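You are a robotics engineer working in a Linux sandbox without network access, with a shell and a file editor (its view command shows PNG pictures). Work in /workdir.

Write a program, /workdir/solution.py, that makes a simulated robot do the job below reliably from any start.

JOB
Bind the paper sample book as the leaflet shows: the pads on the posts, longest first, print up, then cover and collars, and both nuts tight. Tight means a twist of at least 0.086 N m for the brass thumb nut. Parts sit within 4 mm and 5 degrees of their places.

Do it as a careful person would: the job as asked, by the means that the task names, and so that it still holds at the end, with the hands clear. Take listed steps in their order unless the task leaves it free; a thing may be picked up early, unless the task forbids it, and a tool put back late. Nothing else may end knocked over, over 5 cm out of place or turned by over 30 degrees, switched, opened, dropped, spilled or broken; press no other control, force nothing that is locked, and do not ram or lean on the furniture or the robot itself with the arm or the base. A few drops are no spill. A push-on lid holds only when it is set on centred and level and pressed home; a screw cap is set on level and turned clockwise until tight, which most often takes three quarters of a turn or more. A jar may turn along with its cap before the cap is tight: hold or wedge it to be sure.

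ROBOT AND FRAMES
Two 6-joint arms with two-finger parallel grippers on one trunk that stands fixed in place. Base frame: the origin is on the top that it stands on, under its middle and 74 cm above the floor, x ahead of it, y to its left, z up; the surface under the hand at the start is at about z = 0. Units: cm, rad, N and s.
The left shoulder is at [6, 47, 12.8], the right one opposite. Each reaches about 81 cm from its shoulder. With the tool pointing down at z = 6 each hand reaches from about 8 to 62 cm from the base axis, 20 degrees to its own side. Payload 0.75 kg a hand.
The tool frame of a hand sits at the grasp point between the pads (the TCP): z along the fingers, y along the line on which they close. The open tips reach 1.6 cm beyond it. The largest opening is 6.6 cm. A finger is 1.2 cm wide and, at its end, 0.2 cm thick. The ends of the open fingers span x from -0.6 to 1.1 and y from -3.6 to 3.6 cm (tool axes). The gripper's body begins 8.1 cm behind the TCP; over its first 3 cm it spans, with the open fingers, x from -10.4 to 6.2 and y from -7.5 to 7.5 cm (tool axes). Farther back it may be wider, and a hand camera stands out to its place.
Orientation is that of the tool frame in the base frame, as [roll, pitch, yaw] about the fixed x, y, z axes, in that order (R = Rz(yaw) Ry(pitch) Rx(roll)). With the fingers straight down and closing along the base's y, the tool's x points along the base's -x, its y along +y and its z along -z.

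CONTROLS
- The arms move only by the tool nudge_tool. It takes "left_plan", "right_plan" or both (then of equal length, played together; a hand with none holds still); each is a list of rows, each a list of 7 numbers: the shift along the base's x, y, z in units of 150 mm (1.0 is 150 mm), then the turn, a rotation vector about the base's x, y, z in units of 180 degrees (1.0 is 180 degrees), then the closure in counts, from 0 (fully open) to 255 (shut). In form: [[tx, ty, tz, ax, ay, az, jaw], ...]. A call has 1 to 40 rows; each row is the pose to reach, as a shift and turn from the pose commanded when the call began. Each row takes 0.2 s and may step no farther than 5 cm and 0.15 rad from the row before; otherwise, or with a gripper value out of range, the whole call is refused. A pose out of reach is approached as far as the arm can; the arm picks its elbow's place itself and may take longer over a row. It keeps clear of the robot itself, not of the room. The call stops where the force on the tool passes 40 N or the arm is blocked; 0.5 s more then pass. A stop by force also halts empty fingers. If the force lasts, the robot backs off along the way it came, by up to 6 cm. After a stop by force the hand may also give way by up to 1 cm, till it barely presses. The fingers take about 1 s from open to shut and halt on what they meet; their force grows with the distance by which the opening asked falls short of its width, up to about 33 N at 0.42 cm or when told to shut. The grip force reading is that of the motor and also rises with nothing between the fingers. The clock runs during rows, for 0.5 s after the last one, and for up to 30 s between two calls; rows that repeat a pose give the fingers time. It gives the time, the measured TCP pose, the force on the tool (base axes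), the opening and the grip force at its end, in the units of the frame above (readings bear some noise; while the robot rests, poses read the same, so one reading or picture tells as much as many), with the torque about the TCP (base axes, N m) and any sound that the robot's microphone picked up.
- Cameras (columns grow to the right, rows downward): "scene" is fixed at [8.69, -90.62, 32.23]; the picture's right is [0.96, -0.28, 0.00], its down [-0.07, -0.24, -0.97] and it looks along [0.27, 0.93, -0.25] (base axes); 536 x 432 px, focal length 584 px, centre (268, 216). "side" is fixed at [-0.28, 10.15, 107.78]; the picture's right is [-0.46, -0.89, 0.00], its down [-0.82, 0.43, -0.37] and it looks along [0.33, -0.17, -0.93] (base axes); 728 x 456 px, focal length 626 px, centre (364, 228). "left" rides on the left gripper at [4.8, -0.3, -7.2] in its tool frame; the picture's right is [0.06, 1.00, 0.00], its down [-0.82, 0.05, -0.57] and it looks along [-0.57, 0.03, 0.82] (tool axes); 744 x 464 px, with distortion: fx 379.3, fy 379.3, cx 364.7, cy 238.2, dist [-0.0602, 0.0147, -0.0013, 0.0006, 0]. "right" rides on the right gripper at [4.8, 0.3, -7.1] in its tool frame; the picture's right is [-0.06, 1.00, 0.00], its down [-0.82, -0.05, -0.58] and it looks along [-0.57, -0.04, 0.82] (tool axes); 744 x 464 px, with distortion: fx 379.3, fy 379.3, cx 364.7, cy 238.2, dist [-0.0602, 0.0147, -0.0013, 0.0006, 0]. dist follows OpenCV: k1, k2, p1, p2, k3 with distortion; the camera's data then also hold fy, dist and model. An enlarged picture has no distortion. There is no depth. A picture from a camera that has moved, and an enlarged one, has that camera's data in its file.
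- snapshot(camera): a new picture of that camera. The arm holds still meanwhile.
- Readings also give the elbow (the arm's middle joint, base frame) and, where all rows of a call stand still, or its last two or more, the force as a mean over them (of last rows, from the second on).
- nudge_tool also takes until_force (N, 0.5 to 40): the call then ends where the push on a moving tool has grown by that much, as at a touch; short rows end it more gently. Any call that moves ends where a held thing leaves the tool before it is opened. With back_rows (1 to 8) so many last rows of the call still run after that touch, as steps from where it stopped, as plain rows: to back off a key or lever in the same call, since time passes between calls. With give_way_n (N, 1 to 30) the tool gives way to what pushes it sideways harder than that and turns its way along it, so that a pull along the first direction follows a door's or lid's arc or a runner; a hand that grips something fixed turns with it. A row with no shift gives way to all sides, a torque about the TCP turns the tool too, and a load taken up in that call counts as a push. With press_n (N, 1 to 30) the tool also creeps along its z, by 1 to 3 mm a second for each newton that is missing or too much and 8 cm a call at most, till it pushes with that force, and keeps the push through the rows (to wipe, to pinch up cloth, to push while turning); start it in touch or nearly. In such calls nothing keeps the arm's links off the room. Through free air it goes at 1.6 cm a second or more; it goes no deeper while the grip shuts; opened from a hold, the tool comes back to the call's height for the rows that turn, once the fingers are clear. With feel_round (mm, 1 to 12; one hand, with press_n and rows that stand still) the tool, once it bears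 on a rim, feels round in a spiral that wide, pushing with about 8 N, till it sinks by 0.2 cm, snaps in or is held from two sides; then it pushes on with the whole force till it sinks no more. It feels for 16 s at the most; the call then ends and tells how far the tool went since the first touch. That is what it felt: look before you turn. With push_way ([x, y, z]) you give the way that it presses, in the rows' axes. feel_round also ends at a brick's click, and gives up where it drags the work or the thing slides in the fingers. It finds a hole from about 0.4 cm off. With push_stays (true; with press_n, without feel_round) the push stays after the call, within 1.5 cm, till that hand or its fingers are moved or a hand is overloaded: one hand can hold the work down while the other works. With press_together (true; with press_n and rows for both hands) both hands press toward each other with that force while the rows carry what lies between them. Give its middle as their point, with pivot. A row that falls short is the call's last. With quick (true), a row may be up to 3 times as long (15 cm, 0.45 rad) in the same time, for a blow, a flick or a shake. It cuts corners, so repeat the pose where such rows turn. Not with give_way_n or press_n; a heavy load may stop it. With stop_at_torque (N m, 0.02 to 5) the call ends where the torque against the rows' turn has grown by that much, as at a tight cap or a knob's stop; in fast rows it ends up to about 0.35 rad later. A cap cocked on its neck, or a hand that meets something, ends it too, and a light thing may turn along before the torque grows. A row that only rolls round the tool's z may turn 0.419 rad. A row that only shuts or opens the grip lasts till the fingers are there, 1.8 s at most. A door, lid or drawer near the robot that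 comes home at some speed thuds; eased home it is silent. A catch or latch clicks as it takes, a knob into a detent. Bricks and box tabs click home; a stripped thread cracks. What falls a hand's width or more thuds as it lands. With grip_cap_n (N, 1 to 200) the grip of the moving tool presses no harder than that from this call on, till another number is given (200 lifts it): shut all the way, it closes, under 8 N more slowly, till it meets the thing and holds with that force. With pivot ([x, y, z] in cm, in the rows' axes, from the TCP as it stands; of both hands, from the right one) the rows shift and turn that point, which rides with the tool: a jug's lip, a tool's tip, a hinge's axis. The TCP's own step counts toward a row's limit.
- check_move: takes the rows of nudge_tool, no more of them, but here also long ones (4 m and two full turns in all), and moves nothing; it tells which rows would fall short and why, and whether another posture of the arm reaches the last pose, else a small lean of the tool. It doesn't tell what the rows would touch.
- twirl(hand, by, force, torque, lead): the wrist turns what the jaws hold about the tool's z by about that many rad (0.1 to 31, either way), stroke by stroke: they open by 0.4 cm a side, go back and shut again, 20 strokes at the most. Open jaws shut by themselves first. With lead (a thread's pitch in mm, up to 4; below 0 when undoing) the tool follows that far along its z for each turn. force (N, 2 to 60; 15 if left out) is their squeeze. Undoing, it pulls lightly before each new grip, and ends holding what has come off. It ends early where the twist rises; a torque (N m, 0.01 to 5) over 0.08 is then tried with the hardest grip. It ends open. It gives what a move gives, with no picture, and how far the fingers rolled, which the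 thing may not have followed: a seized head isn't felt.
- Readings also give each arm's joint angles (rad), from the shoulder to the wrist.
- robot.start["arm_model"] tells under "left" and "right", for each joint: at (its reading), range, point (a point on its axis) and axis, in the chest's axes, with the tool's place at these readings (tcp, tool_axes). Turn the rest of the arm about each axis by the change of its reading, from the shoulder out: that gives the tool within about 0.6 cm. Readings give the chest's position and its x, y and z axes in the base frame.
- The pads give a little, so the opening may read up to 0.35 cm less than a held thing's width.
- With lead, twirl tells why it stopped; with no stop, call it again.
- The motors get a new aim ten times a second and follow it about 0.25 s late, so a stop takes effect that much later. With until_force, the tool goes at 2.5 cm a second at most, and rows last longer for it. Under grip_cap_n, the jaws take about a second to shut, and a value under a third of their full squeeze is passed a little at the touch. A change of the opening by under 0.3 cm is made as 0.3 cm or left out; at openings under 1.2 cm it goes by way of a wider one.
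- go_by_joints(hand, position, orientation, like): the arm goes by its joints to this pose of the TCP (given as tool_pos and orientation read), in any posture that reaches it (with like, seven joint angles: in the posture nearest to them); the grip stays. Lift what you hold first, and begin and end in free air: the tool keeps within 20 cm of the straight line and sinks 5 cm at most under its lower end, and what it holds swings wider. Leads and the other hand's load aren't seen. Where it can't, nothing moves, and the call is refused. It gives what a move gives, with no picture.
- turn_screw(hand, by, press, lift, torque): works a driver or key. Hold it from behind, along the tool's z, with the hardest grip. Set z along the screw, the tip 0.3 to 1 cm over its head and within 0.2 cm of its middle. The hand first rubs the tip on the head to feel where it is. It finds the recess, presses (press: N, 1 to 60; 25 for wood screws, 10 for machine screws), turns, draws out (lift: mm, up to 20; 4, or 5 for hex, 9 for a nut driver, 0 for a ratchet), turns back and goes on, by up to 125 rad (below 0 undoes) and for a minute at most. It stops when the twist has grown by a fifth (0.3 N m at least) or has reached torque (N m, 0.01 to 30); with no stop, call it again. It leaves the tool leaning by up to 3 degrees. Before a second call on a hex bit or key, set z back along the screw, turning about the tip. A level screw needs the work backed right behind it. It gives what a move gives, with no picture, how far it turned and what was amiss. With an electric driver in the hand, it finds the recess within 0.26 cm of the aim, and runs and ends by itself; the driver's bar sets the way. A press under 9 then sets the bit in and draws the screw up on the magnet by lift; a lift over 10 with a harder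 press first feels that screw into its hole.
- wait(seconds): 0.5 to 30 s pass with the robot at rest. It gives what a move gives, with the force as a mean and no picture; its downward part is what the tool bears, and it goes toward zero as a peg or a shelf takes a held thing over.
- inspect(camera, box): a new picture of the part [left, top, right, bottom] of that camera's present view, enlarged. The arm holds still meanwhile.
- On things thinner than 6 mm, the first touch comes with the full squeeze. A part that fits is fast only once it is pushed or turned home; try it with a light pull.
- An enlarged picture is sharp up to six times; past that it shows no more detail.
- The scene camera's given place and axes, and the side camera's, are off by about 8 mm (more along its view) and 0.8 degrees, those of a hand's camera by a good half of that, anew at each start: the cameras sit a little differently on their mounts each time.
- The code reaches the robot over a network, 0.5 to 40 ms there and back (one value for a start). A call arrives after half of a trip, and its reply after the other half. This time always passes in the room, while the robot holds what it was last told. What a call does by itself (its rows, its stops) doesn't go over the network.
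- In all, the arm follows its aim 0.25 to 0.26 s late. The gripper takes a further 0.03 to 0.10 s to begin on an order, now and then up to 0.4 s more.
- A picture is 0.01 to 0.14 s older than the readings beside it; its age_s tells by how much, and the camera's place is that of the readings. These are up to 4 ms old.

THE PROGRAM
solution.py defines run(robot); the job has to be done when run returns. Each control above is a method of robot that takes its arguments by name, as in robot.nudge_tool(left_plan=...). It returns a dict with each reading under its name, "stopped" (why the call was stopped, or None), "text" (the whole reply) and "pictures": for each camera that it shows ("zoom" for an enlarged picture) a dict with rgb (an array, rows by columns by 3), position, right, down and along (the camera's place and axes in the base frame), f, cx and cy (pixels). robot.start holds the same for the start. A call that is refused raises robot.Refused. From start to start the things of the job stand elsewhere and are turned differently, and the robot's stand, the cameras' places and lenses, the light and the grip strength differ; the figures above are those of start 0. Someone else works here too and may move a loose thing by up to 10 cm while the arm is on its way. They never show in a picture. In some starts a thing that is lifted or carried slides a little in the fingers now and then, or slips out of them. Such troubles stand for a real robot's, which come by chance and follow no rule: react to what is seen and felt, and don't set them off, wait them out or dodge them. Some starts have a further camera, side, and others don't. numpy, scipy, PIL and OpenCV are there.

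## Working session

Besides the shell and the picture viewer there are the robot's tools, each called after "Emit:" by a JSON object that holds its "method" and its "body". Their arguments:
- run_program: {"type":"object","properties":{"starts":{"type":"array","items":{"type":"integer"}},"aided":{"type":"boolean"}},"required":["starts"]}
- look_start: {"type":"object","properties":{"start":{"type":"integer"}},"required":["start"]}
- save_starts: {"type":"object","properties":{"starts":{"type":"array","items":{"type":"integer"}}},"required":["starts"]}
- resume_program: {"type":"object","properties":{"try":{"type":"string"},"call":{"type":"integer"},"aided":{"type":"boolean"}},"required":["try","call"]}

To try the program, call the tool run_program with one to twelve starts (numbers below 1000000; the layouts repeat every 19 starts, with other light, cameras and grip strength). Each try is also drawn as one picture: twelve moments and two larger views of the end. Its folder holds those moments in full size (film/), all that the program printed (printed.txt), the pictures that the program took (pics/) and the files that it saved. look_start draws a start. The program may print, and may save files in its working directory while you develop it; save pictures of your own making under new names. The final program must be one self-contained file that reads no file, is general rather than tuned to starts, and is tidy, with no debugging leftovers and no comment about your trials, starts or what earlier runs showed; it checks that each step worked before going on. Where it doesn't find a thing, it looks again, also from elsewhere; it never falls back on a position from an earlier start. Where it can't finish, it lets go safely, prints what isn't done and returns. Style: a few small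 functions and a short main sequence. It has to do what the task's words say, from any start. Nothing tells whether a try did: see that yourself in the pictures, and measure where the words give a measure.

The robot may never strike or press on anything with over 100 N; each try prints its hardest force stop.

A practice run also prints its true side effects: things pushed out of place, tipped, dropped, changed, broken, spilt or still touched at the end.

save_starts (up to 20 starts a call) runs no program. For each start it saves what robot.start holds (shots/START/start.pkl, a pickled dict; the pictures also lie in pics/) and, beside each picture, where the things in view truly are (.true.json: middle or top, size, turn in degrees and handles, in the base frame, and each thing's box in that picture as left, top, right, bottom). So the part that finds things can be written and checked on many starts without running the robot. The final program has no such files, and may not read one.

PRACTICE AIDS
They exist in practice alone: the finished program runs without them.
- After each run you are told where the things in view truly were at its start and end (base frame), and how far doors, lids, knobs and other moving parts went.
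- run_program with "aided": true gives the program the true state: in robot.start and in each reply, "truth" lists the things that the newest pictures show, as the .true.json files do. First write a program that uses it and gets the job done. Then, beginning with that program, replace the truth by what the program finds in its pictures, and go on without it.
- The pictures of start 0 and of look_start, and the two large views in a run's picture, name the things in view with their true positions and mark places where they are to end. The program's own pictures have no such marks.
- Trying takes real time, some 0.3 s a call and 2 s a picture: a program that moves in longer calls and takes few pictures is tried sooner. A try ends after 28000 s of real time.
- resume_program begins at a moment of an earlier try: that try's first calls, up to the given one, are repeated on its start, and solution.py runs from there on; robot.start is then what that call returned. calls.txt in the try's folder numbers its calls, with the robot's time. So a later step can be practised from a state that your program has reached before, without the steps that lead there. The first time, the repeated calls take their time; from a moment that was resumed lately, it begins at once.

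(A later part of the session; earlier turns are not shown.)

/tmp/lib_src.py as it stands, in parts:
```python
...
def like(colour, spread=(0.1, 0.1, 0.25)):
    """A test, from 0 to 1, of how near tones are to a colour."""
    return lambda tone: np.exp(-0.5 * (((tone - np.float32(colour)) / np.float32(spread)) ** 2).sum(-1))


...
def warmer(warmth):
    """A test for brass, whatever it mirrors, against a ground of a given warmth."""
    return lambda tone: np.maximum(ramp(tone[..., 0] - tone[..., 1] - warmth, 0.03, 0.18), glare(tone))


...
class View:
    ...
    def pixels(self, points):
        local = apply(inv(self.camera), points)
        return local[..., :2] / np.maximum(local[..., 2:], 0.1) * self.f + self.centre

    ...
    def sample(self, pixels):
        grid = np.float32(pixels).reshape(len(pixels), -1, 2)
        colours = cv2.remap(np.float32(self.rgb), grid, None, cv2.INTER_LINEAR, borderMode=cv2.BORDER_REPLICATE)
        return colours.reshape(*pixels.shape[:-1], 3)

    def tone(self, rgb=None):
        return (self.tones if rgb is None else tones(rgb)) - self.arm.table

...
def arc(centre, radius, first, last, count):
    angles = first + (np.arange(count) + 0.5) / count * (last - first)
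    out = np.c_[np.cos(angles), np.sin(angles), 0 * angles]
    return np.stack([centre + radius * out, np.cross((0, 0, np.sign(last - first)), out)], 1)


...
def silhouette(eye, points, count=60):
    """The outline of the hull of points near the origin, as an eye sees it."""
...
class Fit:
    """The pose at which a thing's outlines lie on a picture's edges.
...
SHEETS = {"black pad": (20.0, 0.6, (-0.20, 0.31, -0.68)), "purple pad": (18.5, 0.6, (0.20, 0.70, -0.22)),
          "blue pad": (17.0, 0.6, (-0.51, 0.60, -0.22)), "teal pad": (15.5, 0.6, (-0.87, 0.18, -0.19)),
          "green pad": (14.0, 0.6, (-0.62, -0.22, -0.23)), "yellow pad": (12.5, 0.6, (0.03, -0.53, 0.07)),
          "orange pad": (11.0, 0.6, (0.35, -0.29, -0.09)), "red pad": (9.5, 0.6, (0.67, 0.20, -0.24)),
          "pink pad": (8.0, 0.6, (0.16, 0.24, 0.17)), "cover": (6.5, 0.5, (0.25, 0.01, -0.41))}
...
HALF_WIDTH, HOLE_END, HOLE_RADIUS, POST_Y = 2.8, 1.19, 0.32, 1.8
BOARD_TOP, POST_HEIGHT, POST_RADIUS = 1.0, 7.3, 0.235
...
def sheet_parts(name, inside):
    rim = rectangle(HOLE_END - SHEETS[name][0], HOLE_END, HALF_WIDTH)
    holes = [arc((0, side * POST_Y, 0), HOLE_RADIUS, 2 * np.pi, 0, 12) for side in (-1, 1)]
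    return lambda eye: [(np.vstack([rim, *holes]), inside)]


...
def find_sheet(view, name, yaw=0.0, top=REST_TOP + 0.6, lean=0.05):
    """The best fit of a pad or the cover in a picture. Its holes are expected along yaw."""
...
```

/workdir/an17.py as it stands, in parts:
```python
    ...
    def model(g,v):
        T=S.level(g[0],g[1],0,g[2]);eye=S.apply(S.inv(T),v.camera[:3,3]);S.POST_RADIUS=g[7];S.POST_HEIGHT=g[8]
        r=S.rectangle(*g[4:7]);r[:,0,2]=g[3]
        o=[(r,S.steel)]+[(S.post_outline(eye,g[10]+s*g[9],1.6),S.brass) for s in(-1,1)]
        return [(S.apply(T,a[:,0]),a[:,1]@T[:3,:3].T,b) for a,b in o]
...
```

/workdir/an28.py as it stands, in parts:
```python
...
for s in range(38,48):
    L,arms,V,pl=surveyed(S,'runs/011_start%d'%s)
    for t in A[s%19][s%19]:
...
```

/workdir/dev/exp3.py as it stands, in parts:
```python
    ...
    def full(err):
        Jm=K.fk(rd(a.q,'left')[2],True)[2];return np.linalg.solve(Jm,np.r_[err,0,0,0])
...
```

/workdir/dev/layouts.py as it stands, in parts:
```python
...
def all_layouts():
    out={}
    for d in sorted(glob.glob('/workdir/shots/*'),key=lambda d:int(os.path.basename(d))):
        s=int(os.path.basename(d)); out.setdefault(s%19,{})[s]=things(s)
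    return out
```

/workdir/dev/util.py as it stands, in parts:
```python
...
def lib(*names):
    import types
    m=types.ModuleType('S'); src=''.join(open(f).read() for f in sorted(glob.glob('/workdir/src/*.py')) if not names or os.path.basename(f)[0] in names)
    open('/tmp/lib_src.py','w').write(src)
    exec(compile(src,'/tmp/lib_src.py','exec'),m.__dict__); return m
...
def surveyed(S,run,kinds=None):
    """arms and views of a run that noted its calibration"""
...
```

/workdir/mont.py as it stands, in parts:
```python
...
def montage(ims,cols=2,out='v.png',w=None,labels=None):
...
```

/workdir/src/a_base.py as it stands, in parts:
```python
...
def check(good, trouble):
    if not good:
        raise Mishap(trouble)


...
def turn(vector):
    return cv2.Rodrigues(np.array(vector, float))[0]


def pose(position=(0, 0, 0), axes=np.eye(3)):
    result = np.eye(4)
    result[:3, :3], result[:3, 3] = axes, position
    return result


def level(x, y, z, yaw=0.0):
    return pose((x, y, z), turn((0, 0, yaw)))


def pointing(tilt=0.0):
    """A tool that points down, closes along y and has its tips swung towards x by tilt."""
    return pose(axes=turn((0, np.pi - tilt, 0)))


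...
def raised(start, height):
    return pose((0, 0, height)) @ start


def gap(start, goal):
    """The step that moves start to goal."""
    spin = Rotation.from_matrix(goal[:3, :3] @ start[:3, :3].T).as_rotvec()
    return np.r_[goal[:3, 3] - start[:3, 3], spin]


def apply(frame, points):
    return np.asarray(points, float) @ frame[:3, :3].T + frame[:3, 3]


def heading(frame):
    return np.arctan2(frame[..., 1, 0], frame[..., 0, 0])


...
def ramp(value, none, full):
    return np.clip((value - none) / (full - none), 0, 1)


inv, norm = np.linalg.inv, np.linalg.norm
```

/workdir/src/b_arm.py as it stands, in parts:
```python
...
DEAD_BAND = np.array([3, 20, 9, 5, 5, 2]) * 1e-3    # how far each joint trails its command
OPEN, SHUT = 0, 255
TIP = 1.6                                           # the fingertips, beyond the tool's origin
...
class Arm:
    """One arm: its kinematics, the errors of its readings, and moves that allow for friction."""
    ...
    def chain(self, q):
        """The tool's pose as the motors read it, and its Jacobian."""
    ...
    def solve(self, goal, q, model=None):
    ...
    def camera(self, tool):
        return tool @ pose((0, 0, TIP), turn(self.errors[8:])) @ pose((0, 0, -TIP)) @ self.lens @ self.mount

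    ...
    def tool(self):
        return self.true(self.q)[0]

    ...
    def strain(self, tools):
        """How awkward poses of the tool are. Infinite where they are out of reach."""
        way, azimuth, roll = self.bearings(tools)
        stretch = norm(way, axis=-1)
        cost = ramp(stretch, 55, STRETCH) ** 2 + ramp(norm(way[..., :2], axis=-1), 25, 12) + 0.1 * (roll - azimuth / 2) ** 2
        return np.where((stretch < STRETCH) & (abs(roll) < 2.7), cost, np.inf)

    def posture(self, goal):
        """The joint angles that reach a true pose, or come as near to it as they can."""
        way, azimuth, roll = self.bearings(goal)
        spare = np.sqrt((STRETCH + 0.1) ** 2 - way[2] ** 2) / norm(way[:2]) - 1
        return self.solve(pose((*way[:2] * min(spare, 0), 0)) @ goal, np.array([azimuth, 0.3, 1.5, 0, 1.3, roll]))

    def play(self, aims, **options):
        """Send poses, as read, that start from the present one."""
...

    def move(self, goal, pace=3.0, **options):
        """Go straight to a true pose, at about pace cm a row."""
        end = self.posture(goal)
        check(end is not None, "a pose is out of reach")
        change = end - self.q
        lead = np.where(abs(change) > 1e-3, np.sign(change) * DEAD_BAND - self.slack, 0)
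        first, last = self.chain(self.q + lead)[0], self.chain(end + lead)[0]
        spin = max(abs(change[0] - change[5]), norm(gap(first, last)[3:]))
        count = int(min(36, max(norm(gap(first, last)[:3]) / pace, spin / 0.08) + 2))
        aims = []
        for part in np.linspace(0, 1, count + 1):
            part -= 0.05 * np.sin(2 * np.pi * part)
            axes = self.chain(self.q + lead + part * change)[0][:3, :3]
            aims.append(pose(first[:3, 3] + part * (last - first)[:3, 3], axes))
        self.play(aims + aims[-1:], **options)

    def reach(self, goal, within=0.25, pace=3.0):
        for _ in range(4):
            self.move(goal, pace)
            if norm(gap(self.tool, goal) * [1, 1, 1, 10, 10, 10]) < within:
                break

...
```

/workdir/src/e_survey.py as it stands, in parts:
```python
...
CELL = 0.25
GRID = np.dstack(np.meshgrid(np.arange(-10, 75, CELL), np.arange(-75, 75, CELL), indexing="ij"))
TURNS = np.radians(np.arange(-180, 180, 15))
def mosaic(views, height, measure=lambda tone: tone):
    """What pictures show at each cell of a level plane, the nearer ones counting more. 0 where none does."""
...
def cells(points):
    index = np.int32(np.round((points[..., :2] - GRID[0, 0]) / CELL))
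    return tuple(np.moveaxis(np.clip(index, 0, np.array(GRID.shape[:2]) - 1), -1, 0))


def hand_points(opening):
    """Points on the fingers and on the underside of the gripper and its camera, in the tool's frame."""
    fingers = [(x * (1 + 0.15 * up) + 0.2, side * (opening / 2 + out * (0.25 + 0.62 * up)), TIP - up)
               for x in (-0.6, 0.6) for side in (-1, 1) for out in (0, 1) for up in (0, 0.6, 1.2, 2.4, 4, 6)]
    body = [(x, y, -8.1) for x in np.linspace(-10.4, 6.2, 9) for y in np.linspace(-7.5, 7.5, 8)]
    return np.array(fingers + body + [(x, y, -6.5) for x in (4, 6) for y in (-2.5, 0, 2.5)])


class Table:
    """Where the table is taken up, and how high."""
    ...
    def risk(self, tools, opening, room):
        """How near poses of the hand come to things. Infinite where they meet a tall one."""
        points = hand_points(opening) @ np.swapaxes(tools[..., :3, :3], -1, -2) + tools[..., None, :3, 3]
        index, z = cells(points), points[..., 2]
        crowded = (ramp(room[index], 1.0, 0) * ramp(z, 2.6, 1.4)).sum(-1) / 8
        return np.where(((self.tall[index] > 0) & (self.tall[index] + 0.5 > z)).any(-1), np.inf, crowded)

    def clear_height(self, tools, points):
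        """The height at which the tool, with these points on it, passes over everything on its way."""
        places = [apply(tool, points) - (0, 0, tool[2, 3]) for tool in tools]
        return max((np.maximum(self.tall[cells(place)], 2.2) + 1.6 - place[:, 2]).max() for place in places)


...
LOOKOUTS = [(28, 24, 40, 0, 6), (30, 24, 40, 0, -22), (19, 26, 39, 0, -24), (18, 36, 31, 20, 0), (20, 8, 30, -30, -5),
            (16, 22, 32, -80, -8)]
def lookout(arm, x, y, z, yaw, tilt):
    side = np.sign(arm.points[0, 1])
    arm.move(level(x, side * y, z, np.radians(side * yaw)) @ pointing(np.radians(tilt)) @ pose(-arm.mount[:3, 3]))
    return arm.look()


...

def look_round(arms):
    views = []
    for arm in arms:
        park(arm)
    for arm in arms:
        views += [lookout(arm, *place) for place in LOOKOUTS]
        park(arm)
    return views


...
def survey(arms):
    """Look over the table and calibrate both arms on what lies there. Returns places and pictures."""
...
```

View /workdir/v.png

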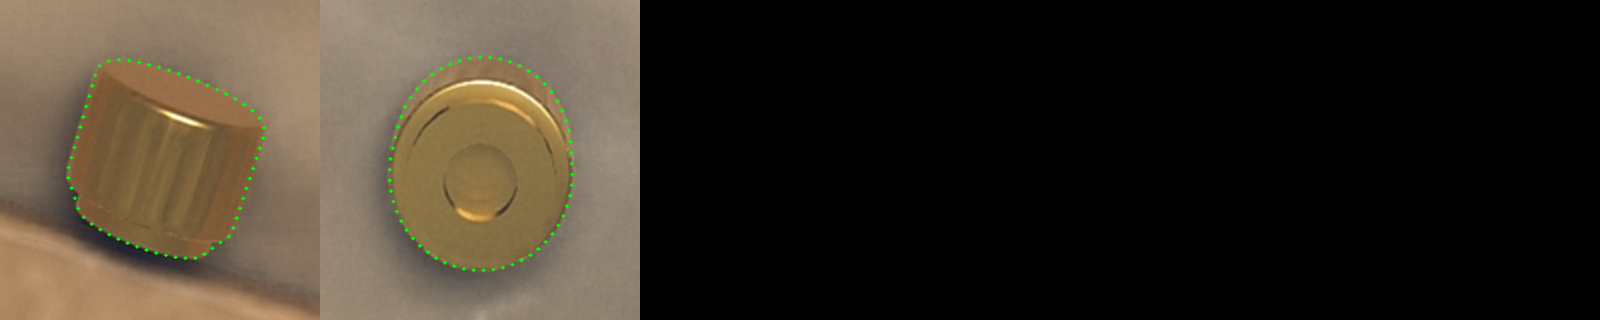

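```bash
cd /workdir && cat > src/f_parts.py <<'EOF'


# ---------------------------------------------------------------- the parts

TILTS = np.radians([0, 12, 24])


def search_widths(view, guess, widths):
    """Widths in cm as pixels at a thing's distance."""
    return np.int32(np.maximum(view.f / norm(guess[:3, 3] - view.camera[:3, 3]) * np.array(widths), 3))


class Sheet:
    """A pad or the cover. It is gripped by its long edges, just behind the holes."""

    width, jaw, zoom, stand_off, upright, is_round = 2 * HALF_WIDTH, OPEN, 1, (-4, 0, 0), True, False

    def __init__(self, name, place):
        self.name, self.place = name, place
        self.length, self.foot, self.colour = SHEETS[name]
        self.points = np.array([(x, y, -self.foot) for x in HOLE_END - np.linspace(0, self.length, 13)
                                for y in (-HALF_WIDTH, 0, HALF_WIDTH)])

    def alike(self, frames):
        return np.array(frames)

    def ways(self):
        """The tool's pose on the part as it is taken and as it is left, and whether that suits the posts."""
        grasps = [pose((-2, 0, -self.foot - 0.1)) @ pointing(tilt) @ pose((0, 0, -TIP)) for tilt in TILTS]
        return [(grasp, grasp, True) for grasp in grasps]

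    def find(self, views):
        fits = [fit for fit in (find_sheet(view, self.name) for view in views) if fit]
        return max(fits, key=lambda fit: fit.hits.sum() * fit.share).pose if fits else None

    def fit(self, view, guess, held=False):
        colour = view.colour(apply(guess, [(x, y, 0) for x in np.linspace(-2, 0.5, 6) for y in np.linspace(-1, 1, 6)]))
        fit = Fit(view, sheet_parts(self.name, like(colour, (0.1, 0.1, 0.2))), guess, [1, 1, 1, 0.04, 0.08, 0.1],
                  search_widths(view, guess, [0.8, 0.4, 0.2, 0.1, 0.05, 0]), not held)
        pinned = fit.hits[24:36].sum() + fit.hits[72:].sum() > 12
        return fit if like(self.colour, (0.09, 0.1, 0.5))(colour) > 0.1 and fit.share > 0.6 and pinned else None

    def examine(self, view):
        return self.fit(view, self.place)


class Round:
    """A collar or a nut. Its frame is level and lies at its middle."""

    width, jaw, zoom, stand_off, upright, is_round = 1.5, 150, 3, (1, 0, 1.8), True, True

    def __init__(self):
        self.place, self.misses = None, []
        self.points = arc((0, 0, -self.foot), 0.75, 0, 2 * np.pi, 8)[:, 0]

    def alike(self, frames):
        return np.array([frame @ level(0, 0, 0, yaw) for frame in frames for yaw in TURNS])

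    def grasp(self, tilt, depth=None):
        """Unless told how far they reach past the middle, the fingertips go down to the table."""
        depth = depth or (self.foot - 0.5 * np.sin(tilt)) / np.cos(tilt)
        return pointing(tilt) @ pose((-0.2, 0, depth - TIP))

    def peaks(self, views):
        """The places that most look like this kind of part, the best first."""
        radius = CELL * np.hypot(*np.mgrid[-8:9, -8:9])
        inner, outer = radius < 0.7, abs(radius - self.halo) < 0.25
        score = cv2.filter2D(mosaic(views, 1.5 * self.foot, self.metal), -1, inner / inner.sum() - outer / outer.sum())
        tops = (score == cv2.dilate(score, np.ones((7, 7)))) & (score > 0.3)
        return GRID[tops][np.argsort(-score[tops])]

    def find(self, views):
        for place in self.peaks(views):
            if all(norm(place - other) > 1.5 for other in self.misses):
                return level(*place, self.foot)

    def fit_outline(self, view, parts, guess, held, yaw=0):
        lean = 0.03 if held else 1e-3
        return Fit(view, parts, guess, [0.5, 0.5, 0.5, lean, lean, yaw + 1e-3],
                   search_widths(view, guess, [0.4, 0.25, 0.15, 0.08, 0.04, 0]), not held)

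    def examine(self, view):
        for place in self.peaks([view])[:3]:
            fit = self.examine_at(view, level(*place, self.foot, heading(self.place)))
            if fit:
                return fit


class Collar(Round):
    name, foot, halo, metal = "collar", 0.3, 1.25, staticmethod(steel)

    def ways(self):
        return [(self.grasp(tilt), self.grasp(tilt), True) for tilt in TILTS]

    def fit(self, view, guess, held=False):
        top = (0, 0, self.foot)
        ring = np.vstack([arc(top, 0.75, 0, 2 * np.pi, 48), arc(top, 0.28, 2 * np.pi, 0, 24)])
        inside = like(view.colour(apply(guess, arc(top, 0.5, 0, 2 * np.pi, 24)[:, 0])), (0.05, 0.06, 0.2))
        fit = self.fit_outline(view, lambda eye: [(ring, inside)], guess, held)
        return fit if fit.share > 0.6 and fit.hits[:48].sum() > 20 else None

    examine_at = fit


class Nut(Round):
    """Lying on its side, its open end points along its frame's x."""

    name, foot, halo, metal = "nut", 0.6, 1.55, staticmethod(brass)
    HULL = np.vstack([arc((0, 0, z), radius, 0, 2 * np.pi, 60)[:, 0]
                      for radius, z in [(0.69, 0.6), (0.75, 0.54), (0.75, -0.35), (0.7, -0.4), (0.575, -0.6)]])
    tipped = 0      # quarter turns from upright

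    @property
    def upright(self):
        return self.tipped == 0

    def ways(self):
        if self.upright:
            return [(self.grasp(tilt), self.grasp(tilt), tilt == 0) for tilt in TILTS]
        forward, back = self.grasp(np.radians(40), 0.4), self.grasp(np.radians(-30), 0.4)
        return [(forward, back, False), (level(0, 0, 0, np.pi) @ back, forward, False)]

    def fit(self, view, guess, held=False):
        points = self.HULL @ turn((0, self.tipped * np.pi / 2, 0))
        around = view.colour(apply(guess, silhouette(apply(inv(guess), view.camera[:3, 3]), 1.4 * points)[:, 0]))
        inside = warmer(max(around[0] - around[1], -0.02))
        fit = self.fit_outline(view, lambda eye: [(silhouette(eye, points), inside)], guess, held, 0.3 * (self.tipped == 1))
        return fit if fit.share > 0.55 else None

    def examine_at(self, view, guess):
        """Tell how the nut lies: by its outline, and by whether its top is smooth or shows the bore."""
        trials = []
        for self.tipped, yaw in [(0, 0)] + [(1, yaw) for yaw in TURNS[::2]]:
            fit = self.fit(view, guess @ level(0, 0, 0, yaw))
            trials += [(fit.share, self.tipped, fit)] if fit and fit.share > 0.8 else []
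        _, self.tipped, fit = max(trials, key=lambda trial: trial[0], default=(0, 0, None))
        if fit and self.upright:
            face = np.dstack([*np.mgrid[-16:17, -16:17] / 40, np.full((33, 33), self.foot)])
            bright = view.tone(view.sample(view.pixels(apply(fit.pose, face))))[..., 2]
            self.tipped = 2 * ((cv2.GaussianBlur(bright, (0, 0), 1) - cv2.GaussianBlur(bright, (0, 0), 3)).std() > 0.013)
        return fit
EOF
cat > src/g_plan.py <<'EOF'


# ---------------------------------------------------------------- planning

class Bench:
    """The arms, and what they have seen of the table."""

    def __init__(self, robot):
        self.arms = [Arm(robot, side) for side in ("left", "right")]
        self.places, self.views = survey(self.arms)
        self.board = self.places["board"]
        self.table = Table(self.views, self.board, [arm.points[0] for arm in self.arms])

    def look_again(self, shift):
        self.views = look_round(self.arms, shift)
        self.table = Table(self.views, self.board, [arm.points[0] for arm in self.arms])


def effort(table, arm, part, tools, room):
    """The cost of poses of the tool in which a part is taken from the table or left on it."""
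    return arm.strain(raised(tools, 1.6)) + 2 * (1 + tools[..., 2, 2]) + table.risk(tools, part.width + 1.2, room)


def free_spots(table, part):
    """Poses of a part on the bare table, by place and yaw, and how cramped they are."""
    room = table.room()
    places = [level(x, y, part.foot) for x in range(8, 48, 2) for y in range(-36, 37, 2)
              if room[cells(np.array([x, y]))] > 2 and (abs(y) < 15 or x % 4 == y % 4 == 0)]
    spots = np.array(places)[:, None] @ np.array([level(0, 0, 0, yaw) for yaw in TURNS])
    least = room[cells(spread(spots, part.points))].min(-1)
    return spots, np.where(least > 0.8, 2 * ramp(least, 3 + part.is_round, 0.8), np.inf)


def plan(bench, part, seats):
    """Choose an arm, a grasp and where the part goes: to a seat, or else to a spot on its way there.

    Returns the arm, the part's frame, the grasps for taking and leaving it, the target and whether that is a seat.
    """
    table, ways = bench.table, [(arm, *way) for arm in bench.arms for way in part.ways()]
    sources = np.array([part.place]) if getattr(part, "tipped", 0) == 1 else part.alike([part.place])
    targets = bench.board @ part.alike(seats)
    room = table.room(part.place)
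    taking = np.array([effort(table, arm, part, sources @ first, room) + part.shunned(sources) for arm, first, _, _ in ways])
    over = raised(targets, POST_HEIGHT + BOARD_TOP + part.foot + 0.4 - targets[0, 2, 3])
    leaving = np.array([arm.strain(over @ last) + heading(targets) ** 2 + (0 if suits else np.inf)
                        for arm, _, last, suits in ways])
    direct = np.isfinite(taking.min(1) + leaving.min(1)).any()
    if not direct:
        targets, cramped = free_spots(table, part)
        there = np.array([effort(table, arm, part, targets @ last, table.room()) for arm, _, last, _ in ways])
        if part.upright:
            onward = (there + leaving.min(1)[:, None, None]).min(0)
            onward = onward.min(1, keepdims=True) if part.is_round else onward
        else:
            onward = np.roll(there, len(TURNS) // 2, 2)
        leaving, targets = (there + onward + cramped).reshape(len(ways), -1), targets.reshape(-1, 4, 4)
    total = taking.min(1) + leaving.min(1)
    best = total.argmin()
    check(np.isfinite(total[best]), "no hand can get at it")
    arm, first, last, _ = ways[best]
    return arm, sources[taking[best].argmin()], first, last, targets[leaving[best].argmin()], direct
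EOF
python - <<'EOF'
p='/workdir/src/a_base.py';s=open(p).read()
s=s.replace('''def heading(frame)''','''def spread(frames, points):
    """As apply, for an array of frames."""
    return points @ np.swapaxes(frames[..., :3, :3], -1, -2) + frames[..., None, :3, 3]


def heading(frame)''')
open(p,'w').write(s)
p='/workdir/src/e_survey.py';s=open(p).read()
s=s.replace("points = hand_points(opening) @ np.swapaxes(tools[..., :3, :3], -1, -2) + tools[..., None, :3, 3]","points = spread(tools, hand_points(opening))")
s=s.replace('''def look_round(arms):''','''def look_round(arms, shift=0):''').replace("lookout(arm, *place) for place in LOOKOUTS","lookout(arm, *place + shift * np.array([-1, 2, -2, 6, 0])) for place in LOOKOUTS")
s=s.replace('''        places = [apply(tool, points) - (0, 0, tool[2, 3]) for tool in tools]
        return max((np.maximum(self.tall[cells(place)], 2.2) + 1.6 - place[:, 2]).max() for place in places)''','''        places = spread(tools, points)
        return (np.maximum(self.tall[cells(places)], 2.2) + 1.6 - places[..., 2] + tools[:, 2:3, 3]).max()''')
open(p,'w').write(s)
p='/workdir/src/b_arm.py';s=open(p).read()
a=s.index('    def move(self');b=s.index('    def reach(self')
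s=s[:a]+'''    def course(self, model, start, end, count, bow=0):
        """Poses from one posture to another, on a straight line or one that bows out along x."""
        first, last = model(start)[0][:3, 3], model(end)[0][:3, 3]
        parts = np.linspace(0, 1, count + 1)
        return np.array([pose(first + part * (last - first) + (bow * np.sin(np.pi * part), 0, 0),
                              model(start + part * (end - start))[0][:3, :3])
                         for part in parts - 0.05 * np.sin(2 * np.pi * parts)])

    def move(self, goal, pace=3.0, bow=0, **options):
        """Go to a true pose, at about pace cm a row."""
        end = self.posture(goal)
        change = end - self.q
        lead = np.where(abs(change) > 1e-3, np.sign(change) * DEAD_BAND - self.slack, 0)
        step = gap(self.chain(self.q)[0], self.chain(end)[0])
        spin = max(abs(change[0] - change[5]), norm(step[3:]))
        count = int(min(38, max((norm(step[:3]) + abs(bow)) / pace, spin / 0.08) + 2))
        aims = self.course(self.chain, self.q + lead, end + lead, count, bow)
        self.play([*aims, aims[-1]], **options)

'''+s[b:]
s=s.replace('''        return self.solve(pose((*way[:2] * min(spare, 0), 0)) @ goal, np.array([azimuth, 0.3, 1.5, 0, 1.3, roll]))
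''','''        q = self.solve(pose((*way[:2] * min(spare, 0), 0)) @ goal, np.array([azimuth, 0.3, 1.5, 0, 1.3, roll]))
        check(q is not None, "a pose is out of reach")
        return q
''')
open(p,'w').write(s)
p='/workdir/src/g_plan.py';s=open(p).read()
s=s.replace(" + part.shunned(sources)","")
open(p,'w').write(s)
EOF
cat > an31.py <<'EOF'
import sys,time;sys.path.insert(0,'dev')
from util import *
from layouts import all_layouts
S=lib();A=all_layouts();ims=[]
for s in map(int,sys.argv[1:]):
    L,arms,V,pl=surveyed(S,'runs/011_start%d'%s)
    B=S.Bench.__new__(S.Bench);B.arms=arms;B.board=pl['board'];B.table=S.Table(V,B.board,[a.points[0] for a in arms])
    im=np.uint8(np.dstack([B.table.taken*120,B.table.taken*120,np.minimum(B.table.tall*14,255)]))
    parts=[(S.Sheet(n,pl[n]),[S.pose((0,0,z))]) for n,z in zip(S.SHEETS,S.STACK) if n in pl]
    for K,z in((S.Collar,6.2),(S.Nut,7.1)):
        m=[]
        for i in (0,1):
            p=K();p.misses=m;p.place=p.find(V);m.append(p.place[:2,3]);parts.append((p,[S.pose((0,y,z)) for y in (-1.8,1.8)]))
    out=[];t0=time.time()
    for p,seats in parts:
        d=p.name[:3]+':'
        for k in range(3):
            try: arm,src,f,l,tg,direct=S.plan(B,p,seats)
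            except S.Mishap as e: d+='FAIL';break
            d+='%s%d'%(arm.side[0],round(np.degrees(np.arccos(-f[2,2]))))
            if p.is_round: d+='/%d'%np.degrees(S.heading(src))
            if direct:break
            d+='>(%.0f,%.0f,%.0f)'%(*tg[:2,3],np.degrees(S.heading(tg)));p.place=tg
            for c in np.array(S.cells(S.apply(tg,p.points))).T: cv2.circle(im,tuple(map(int,c[::-1])),1,(0,255,0),-1)
        out.append(d)
    print(s%19,'%.1fs'%(time.time()-t0),' '.join(out));ims.append(im[::-1,::-1])
montage(ims,3)
EOF
python an31.py 38 39 40 41 42 43 44 45 46
```

```text
0 0.3s bla:r24 pur:l24 blu:l24 tea:r12 gre:l24 yel:r12 ora:r12 red:l12 pin:l24 cov:l24 col:r12/45 col:r24/90 nut:r0/-29 nut:r12/0>(14,-12,45)r0/45
1 0.4s bla:r12>(40,2,90)l0 pur:l0 blu:l0 tea:l24 gre:l0 yel:l0 ora:r0>(40,-6,-90)l24 red:l0 pin:l0 cov:l12 col:l0/-75 col:l24/-45 nut:r12/-29>(36,0,30)l0/-29 nut:l0/-165
2 0.9s bla:r0>(20,-2,75)l0 pur:l0 blu:l0 tea:r0>(20,-4,60)l0 gre:l0 yel:l24 ora:r0>(22,-4,0)l0 red:l0 pin:l0 cov:l0 col:l0/-90 col:l24/14 nut:l0/-45 nut:r0/14>(14,-6,45)l0/-45
3 0.6s bla:FAIL pur:l0 blu:l0 tea:l24 gre:l0 ora:r0>(40,-2,0)l24 red:l0 pin:l0 cov:l0 col:l0/-29 col:r24/14 nut:r0/-14>(34,0,30)l0/-29 nut:l0/-75
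4 0.8s bla:r0 pur:l0>(18,-2,-75)r0 blu:l0>(20,0,-60)r0 tea:r0 gre:l0>(18,2,-60)r0 yel:r0 ora:r0 red:r12 pin:l0>(20,2,15)r0 cov:l0>(20,2,15)r0 col:r24/-14 col:r0/0 nut:r0/-14 nut:r0/29
5 0.6s bla:r0>(38,0,90)l0 pur:l0 blu:l0 tea:r0>(38,-12,-90)l24 gre:l0 yel:l0 ora:r0>(38,-8,-75)l24 red:l0 pin:l0 cov:l0 col:r24/14 col:r24/14 nut:r0/0>(34,0,30)l0/-29 nut:l0/-135
6 0.6s bla:FAIL pur:l0 blu:l0 tea:r0>(38,-8,-45)l24 gre:l0 yel:l0 ora:r0>(36,-6,-45)l12 red:l0 pin:l0 cov:l12 col:l24/-59 col:l12/-14 nut:l0/0 nut:FAIL
7 1.0s bla:r0 pur:l0>(34,0,-90)r0 blu:l0>(34,0,-90)r0 tea:r0 gre:l0>(34,10,75)r24 yel:r0 ora:r0 red:r0 pin:l0>(34,0,-75)r0 cov:l0>(34,0,-75)r0 col:r0/29 col:r24/14 nut:FAIL nut:r0/-14
8 0.8s bla:r0 pur:l0>(16,0,-75)r0 blu:l0>(16,2,-75)r0 tea:r0 gre:l0>(18,2,-60)r0 yel:r0 ora:r0 red:r12 pin:l0>(18,0,-60)r0 cov:l0>(18,2,0)r0 col:r0/75 col:r12/-29 nut:r0/-14 nut:r0/59
```

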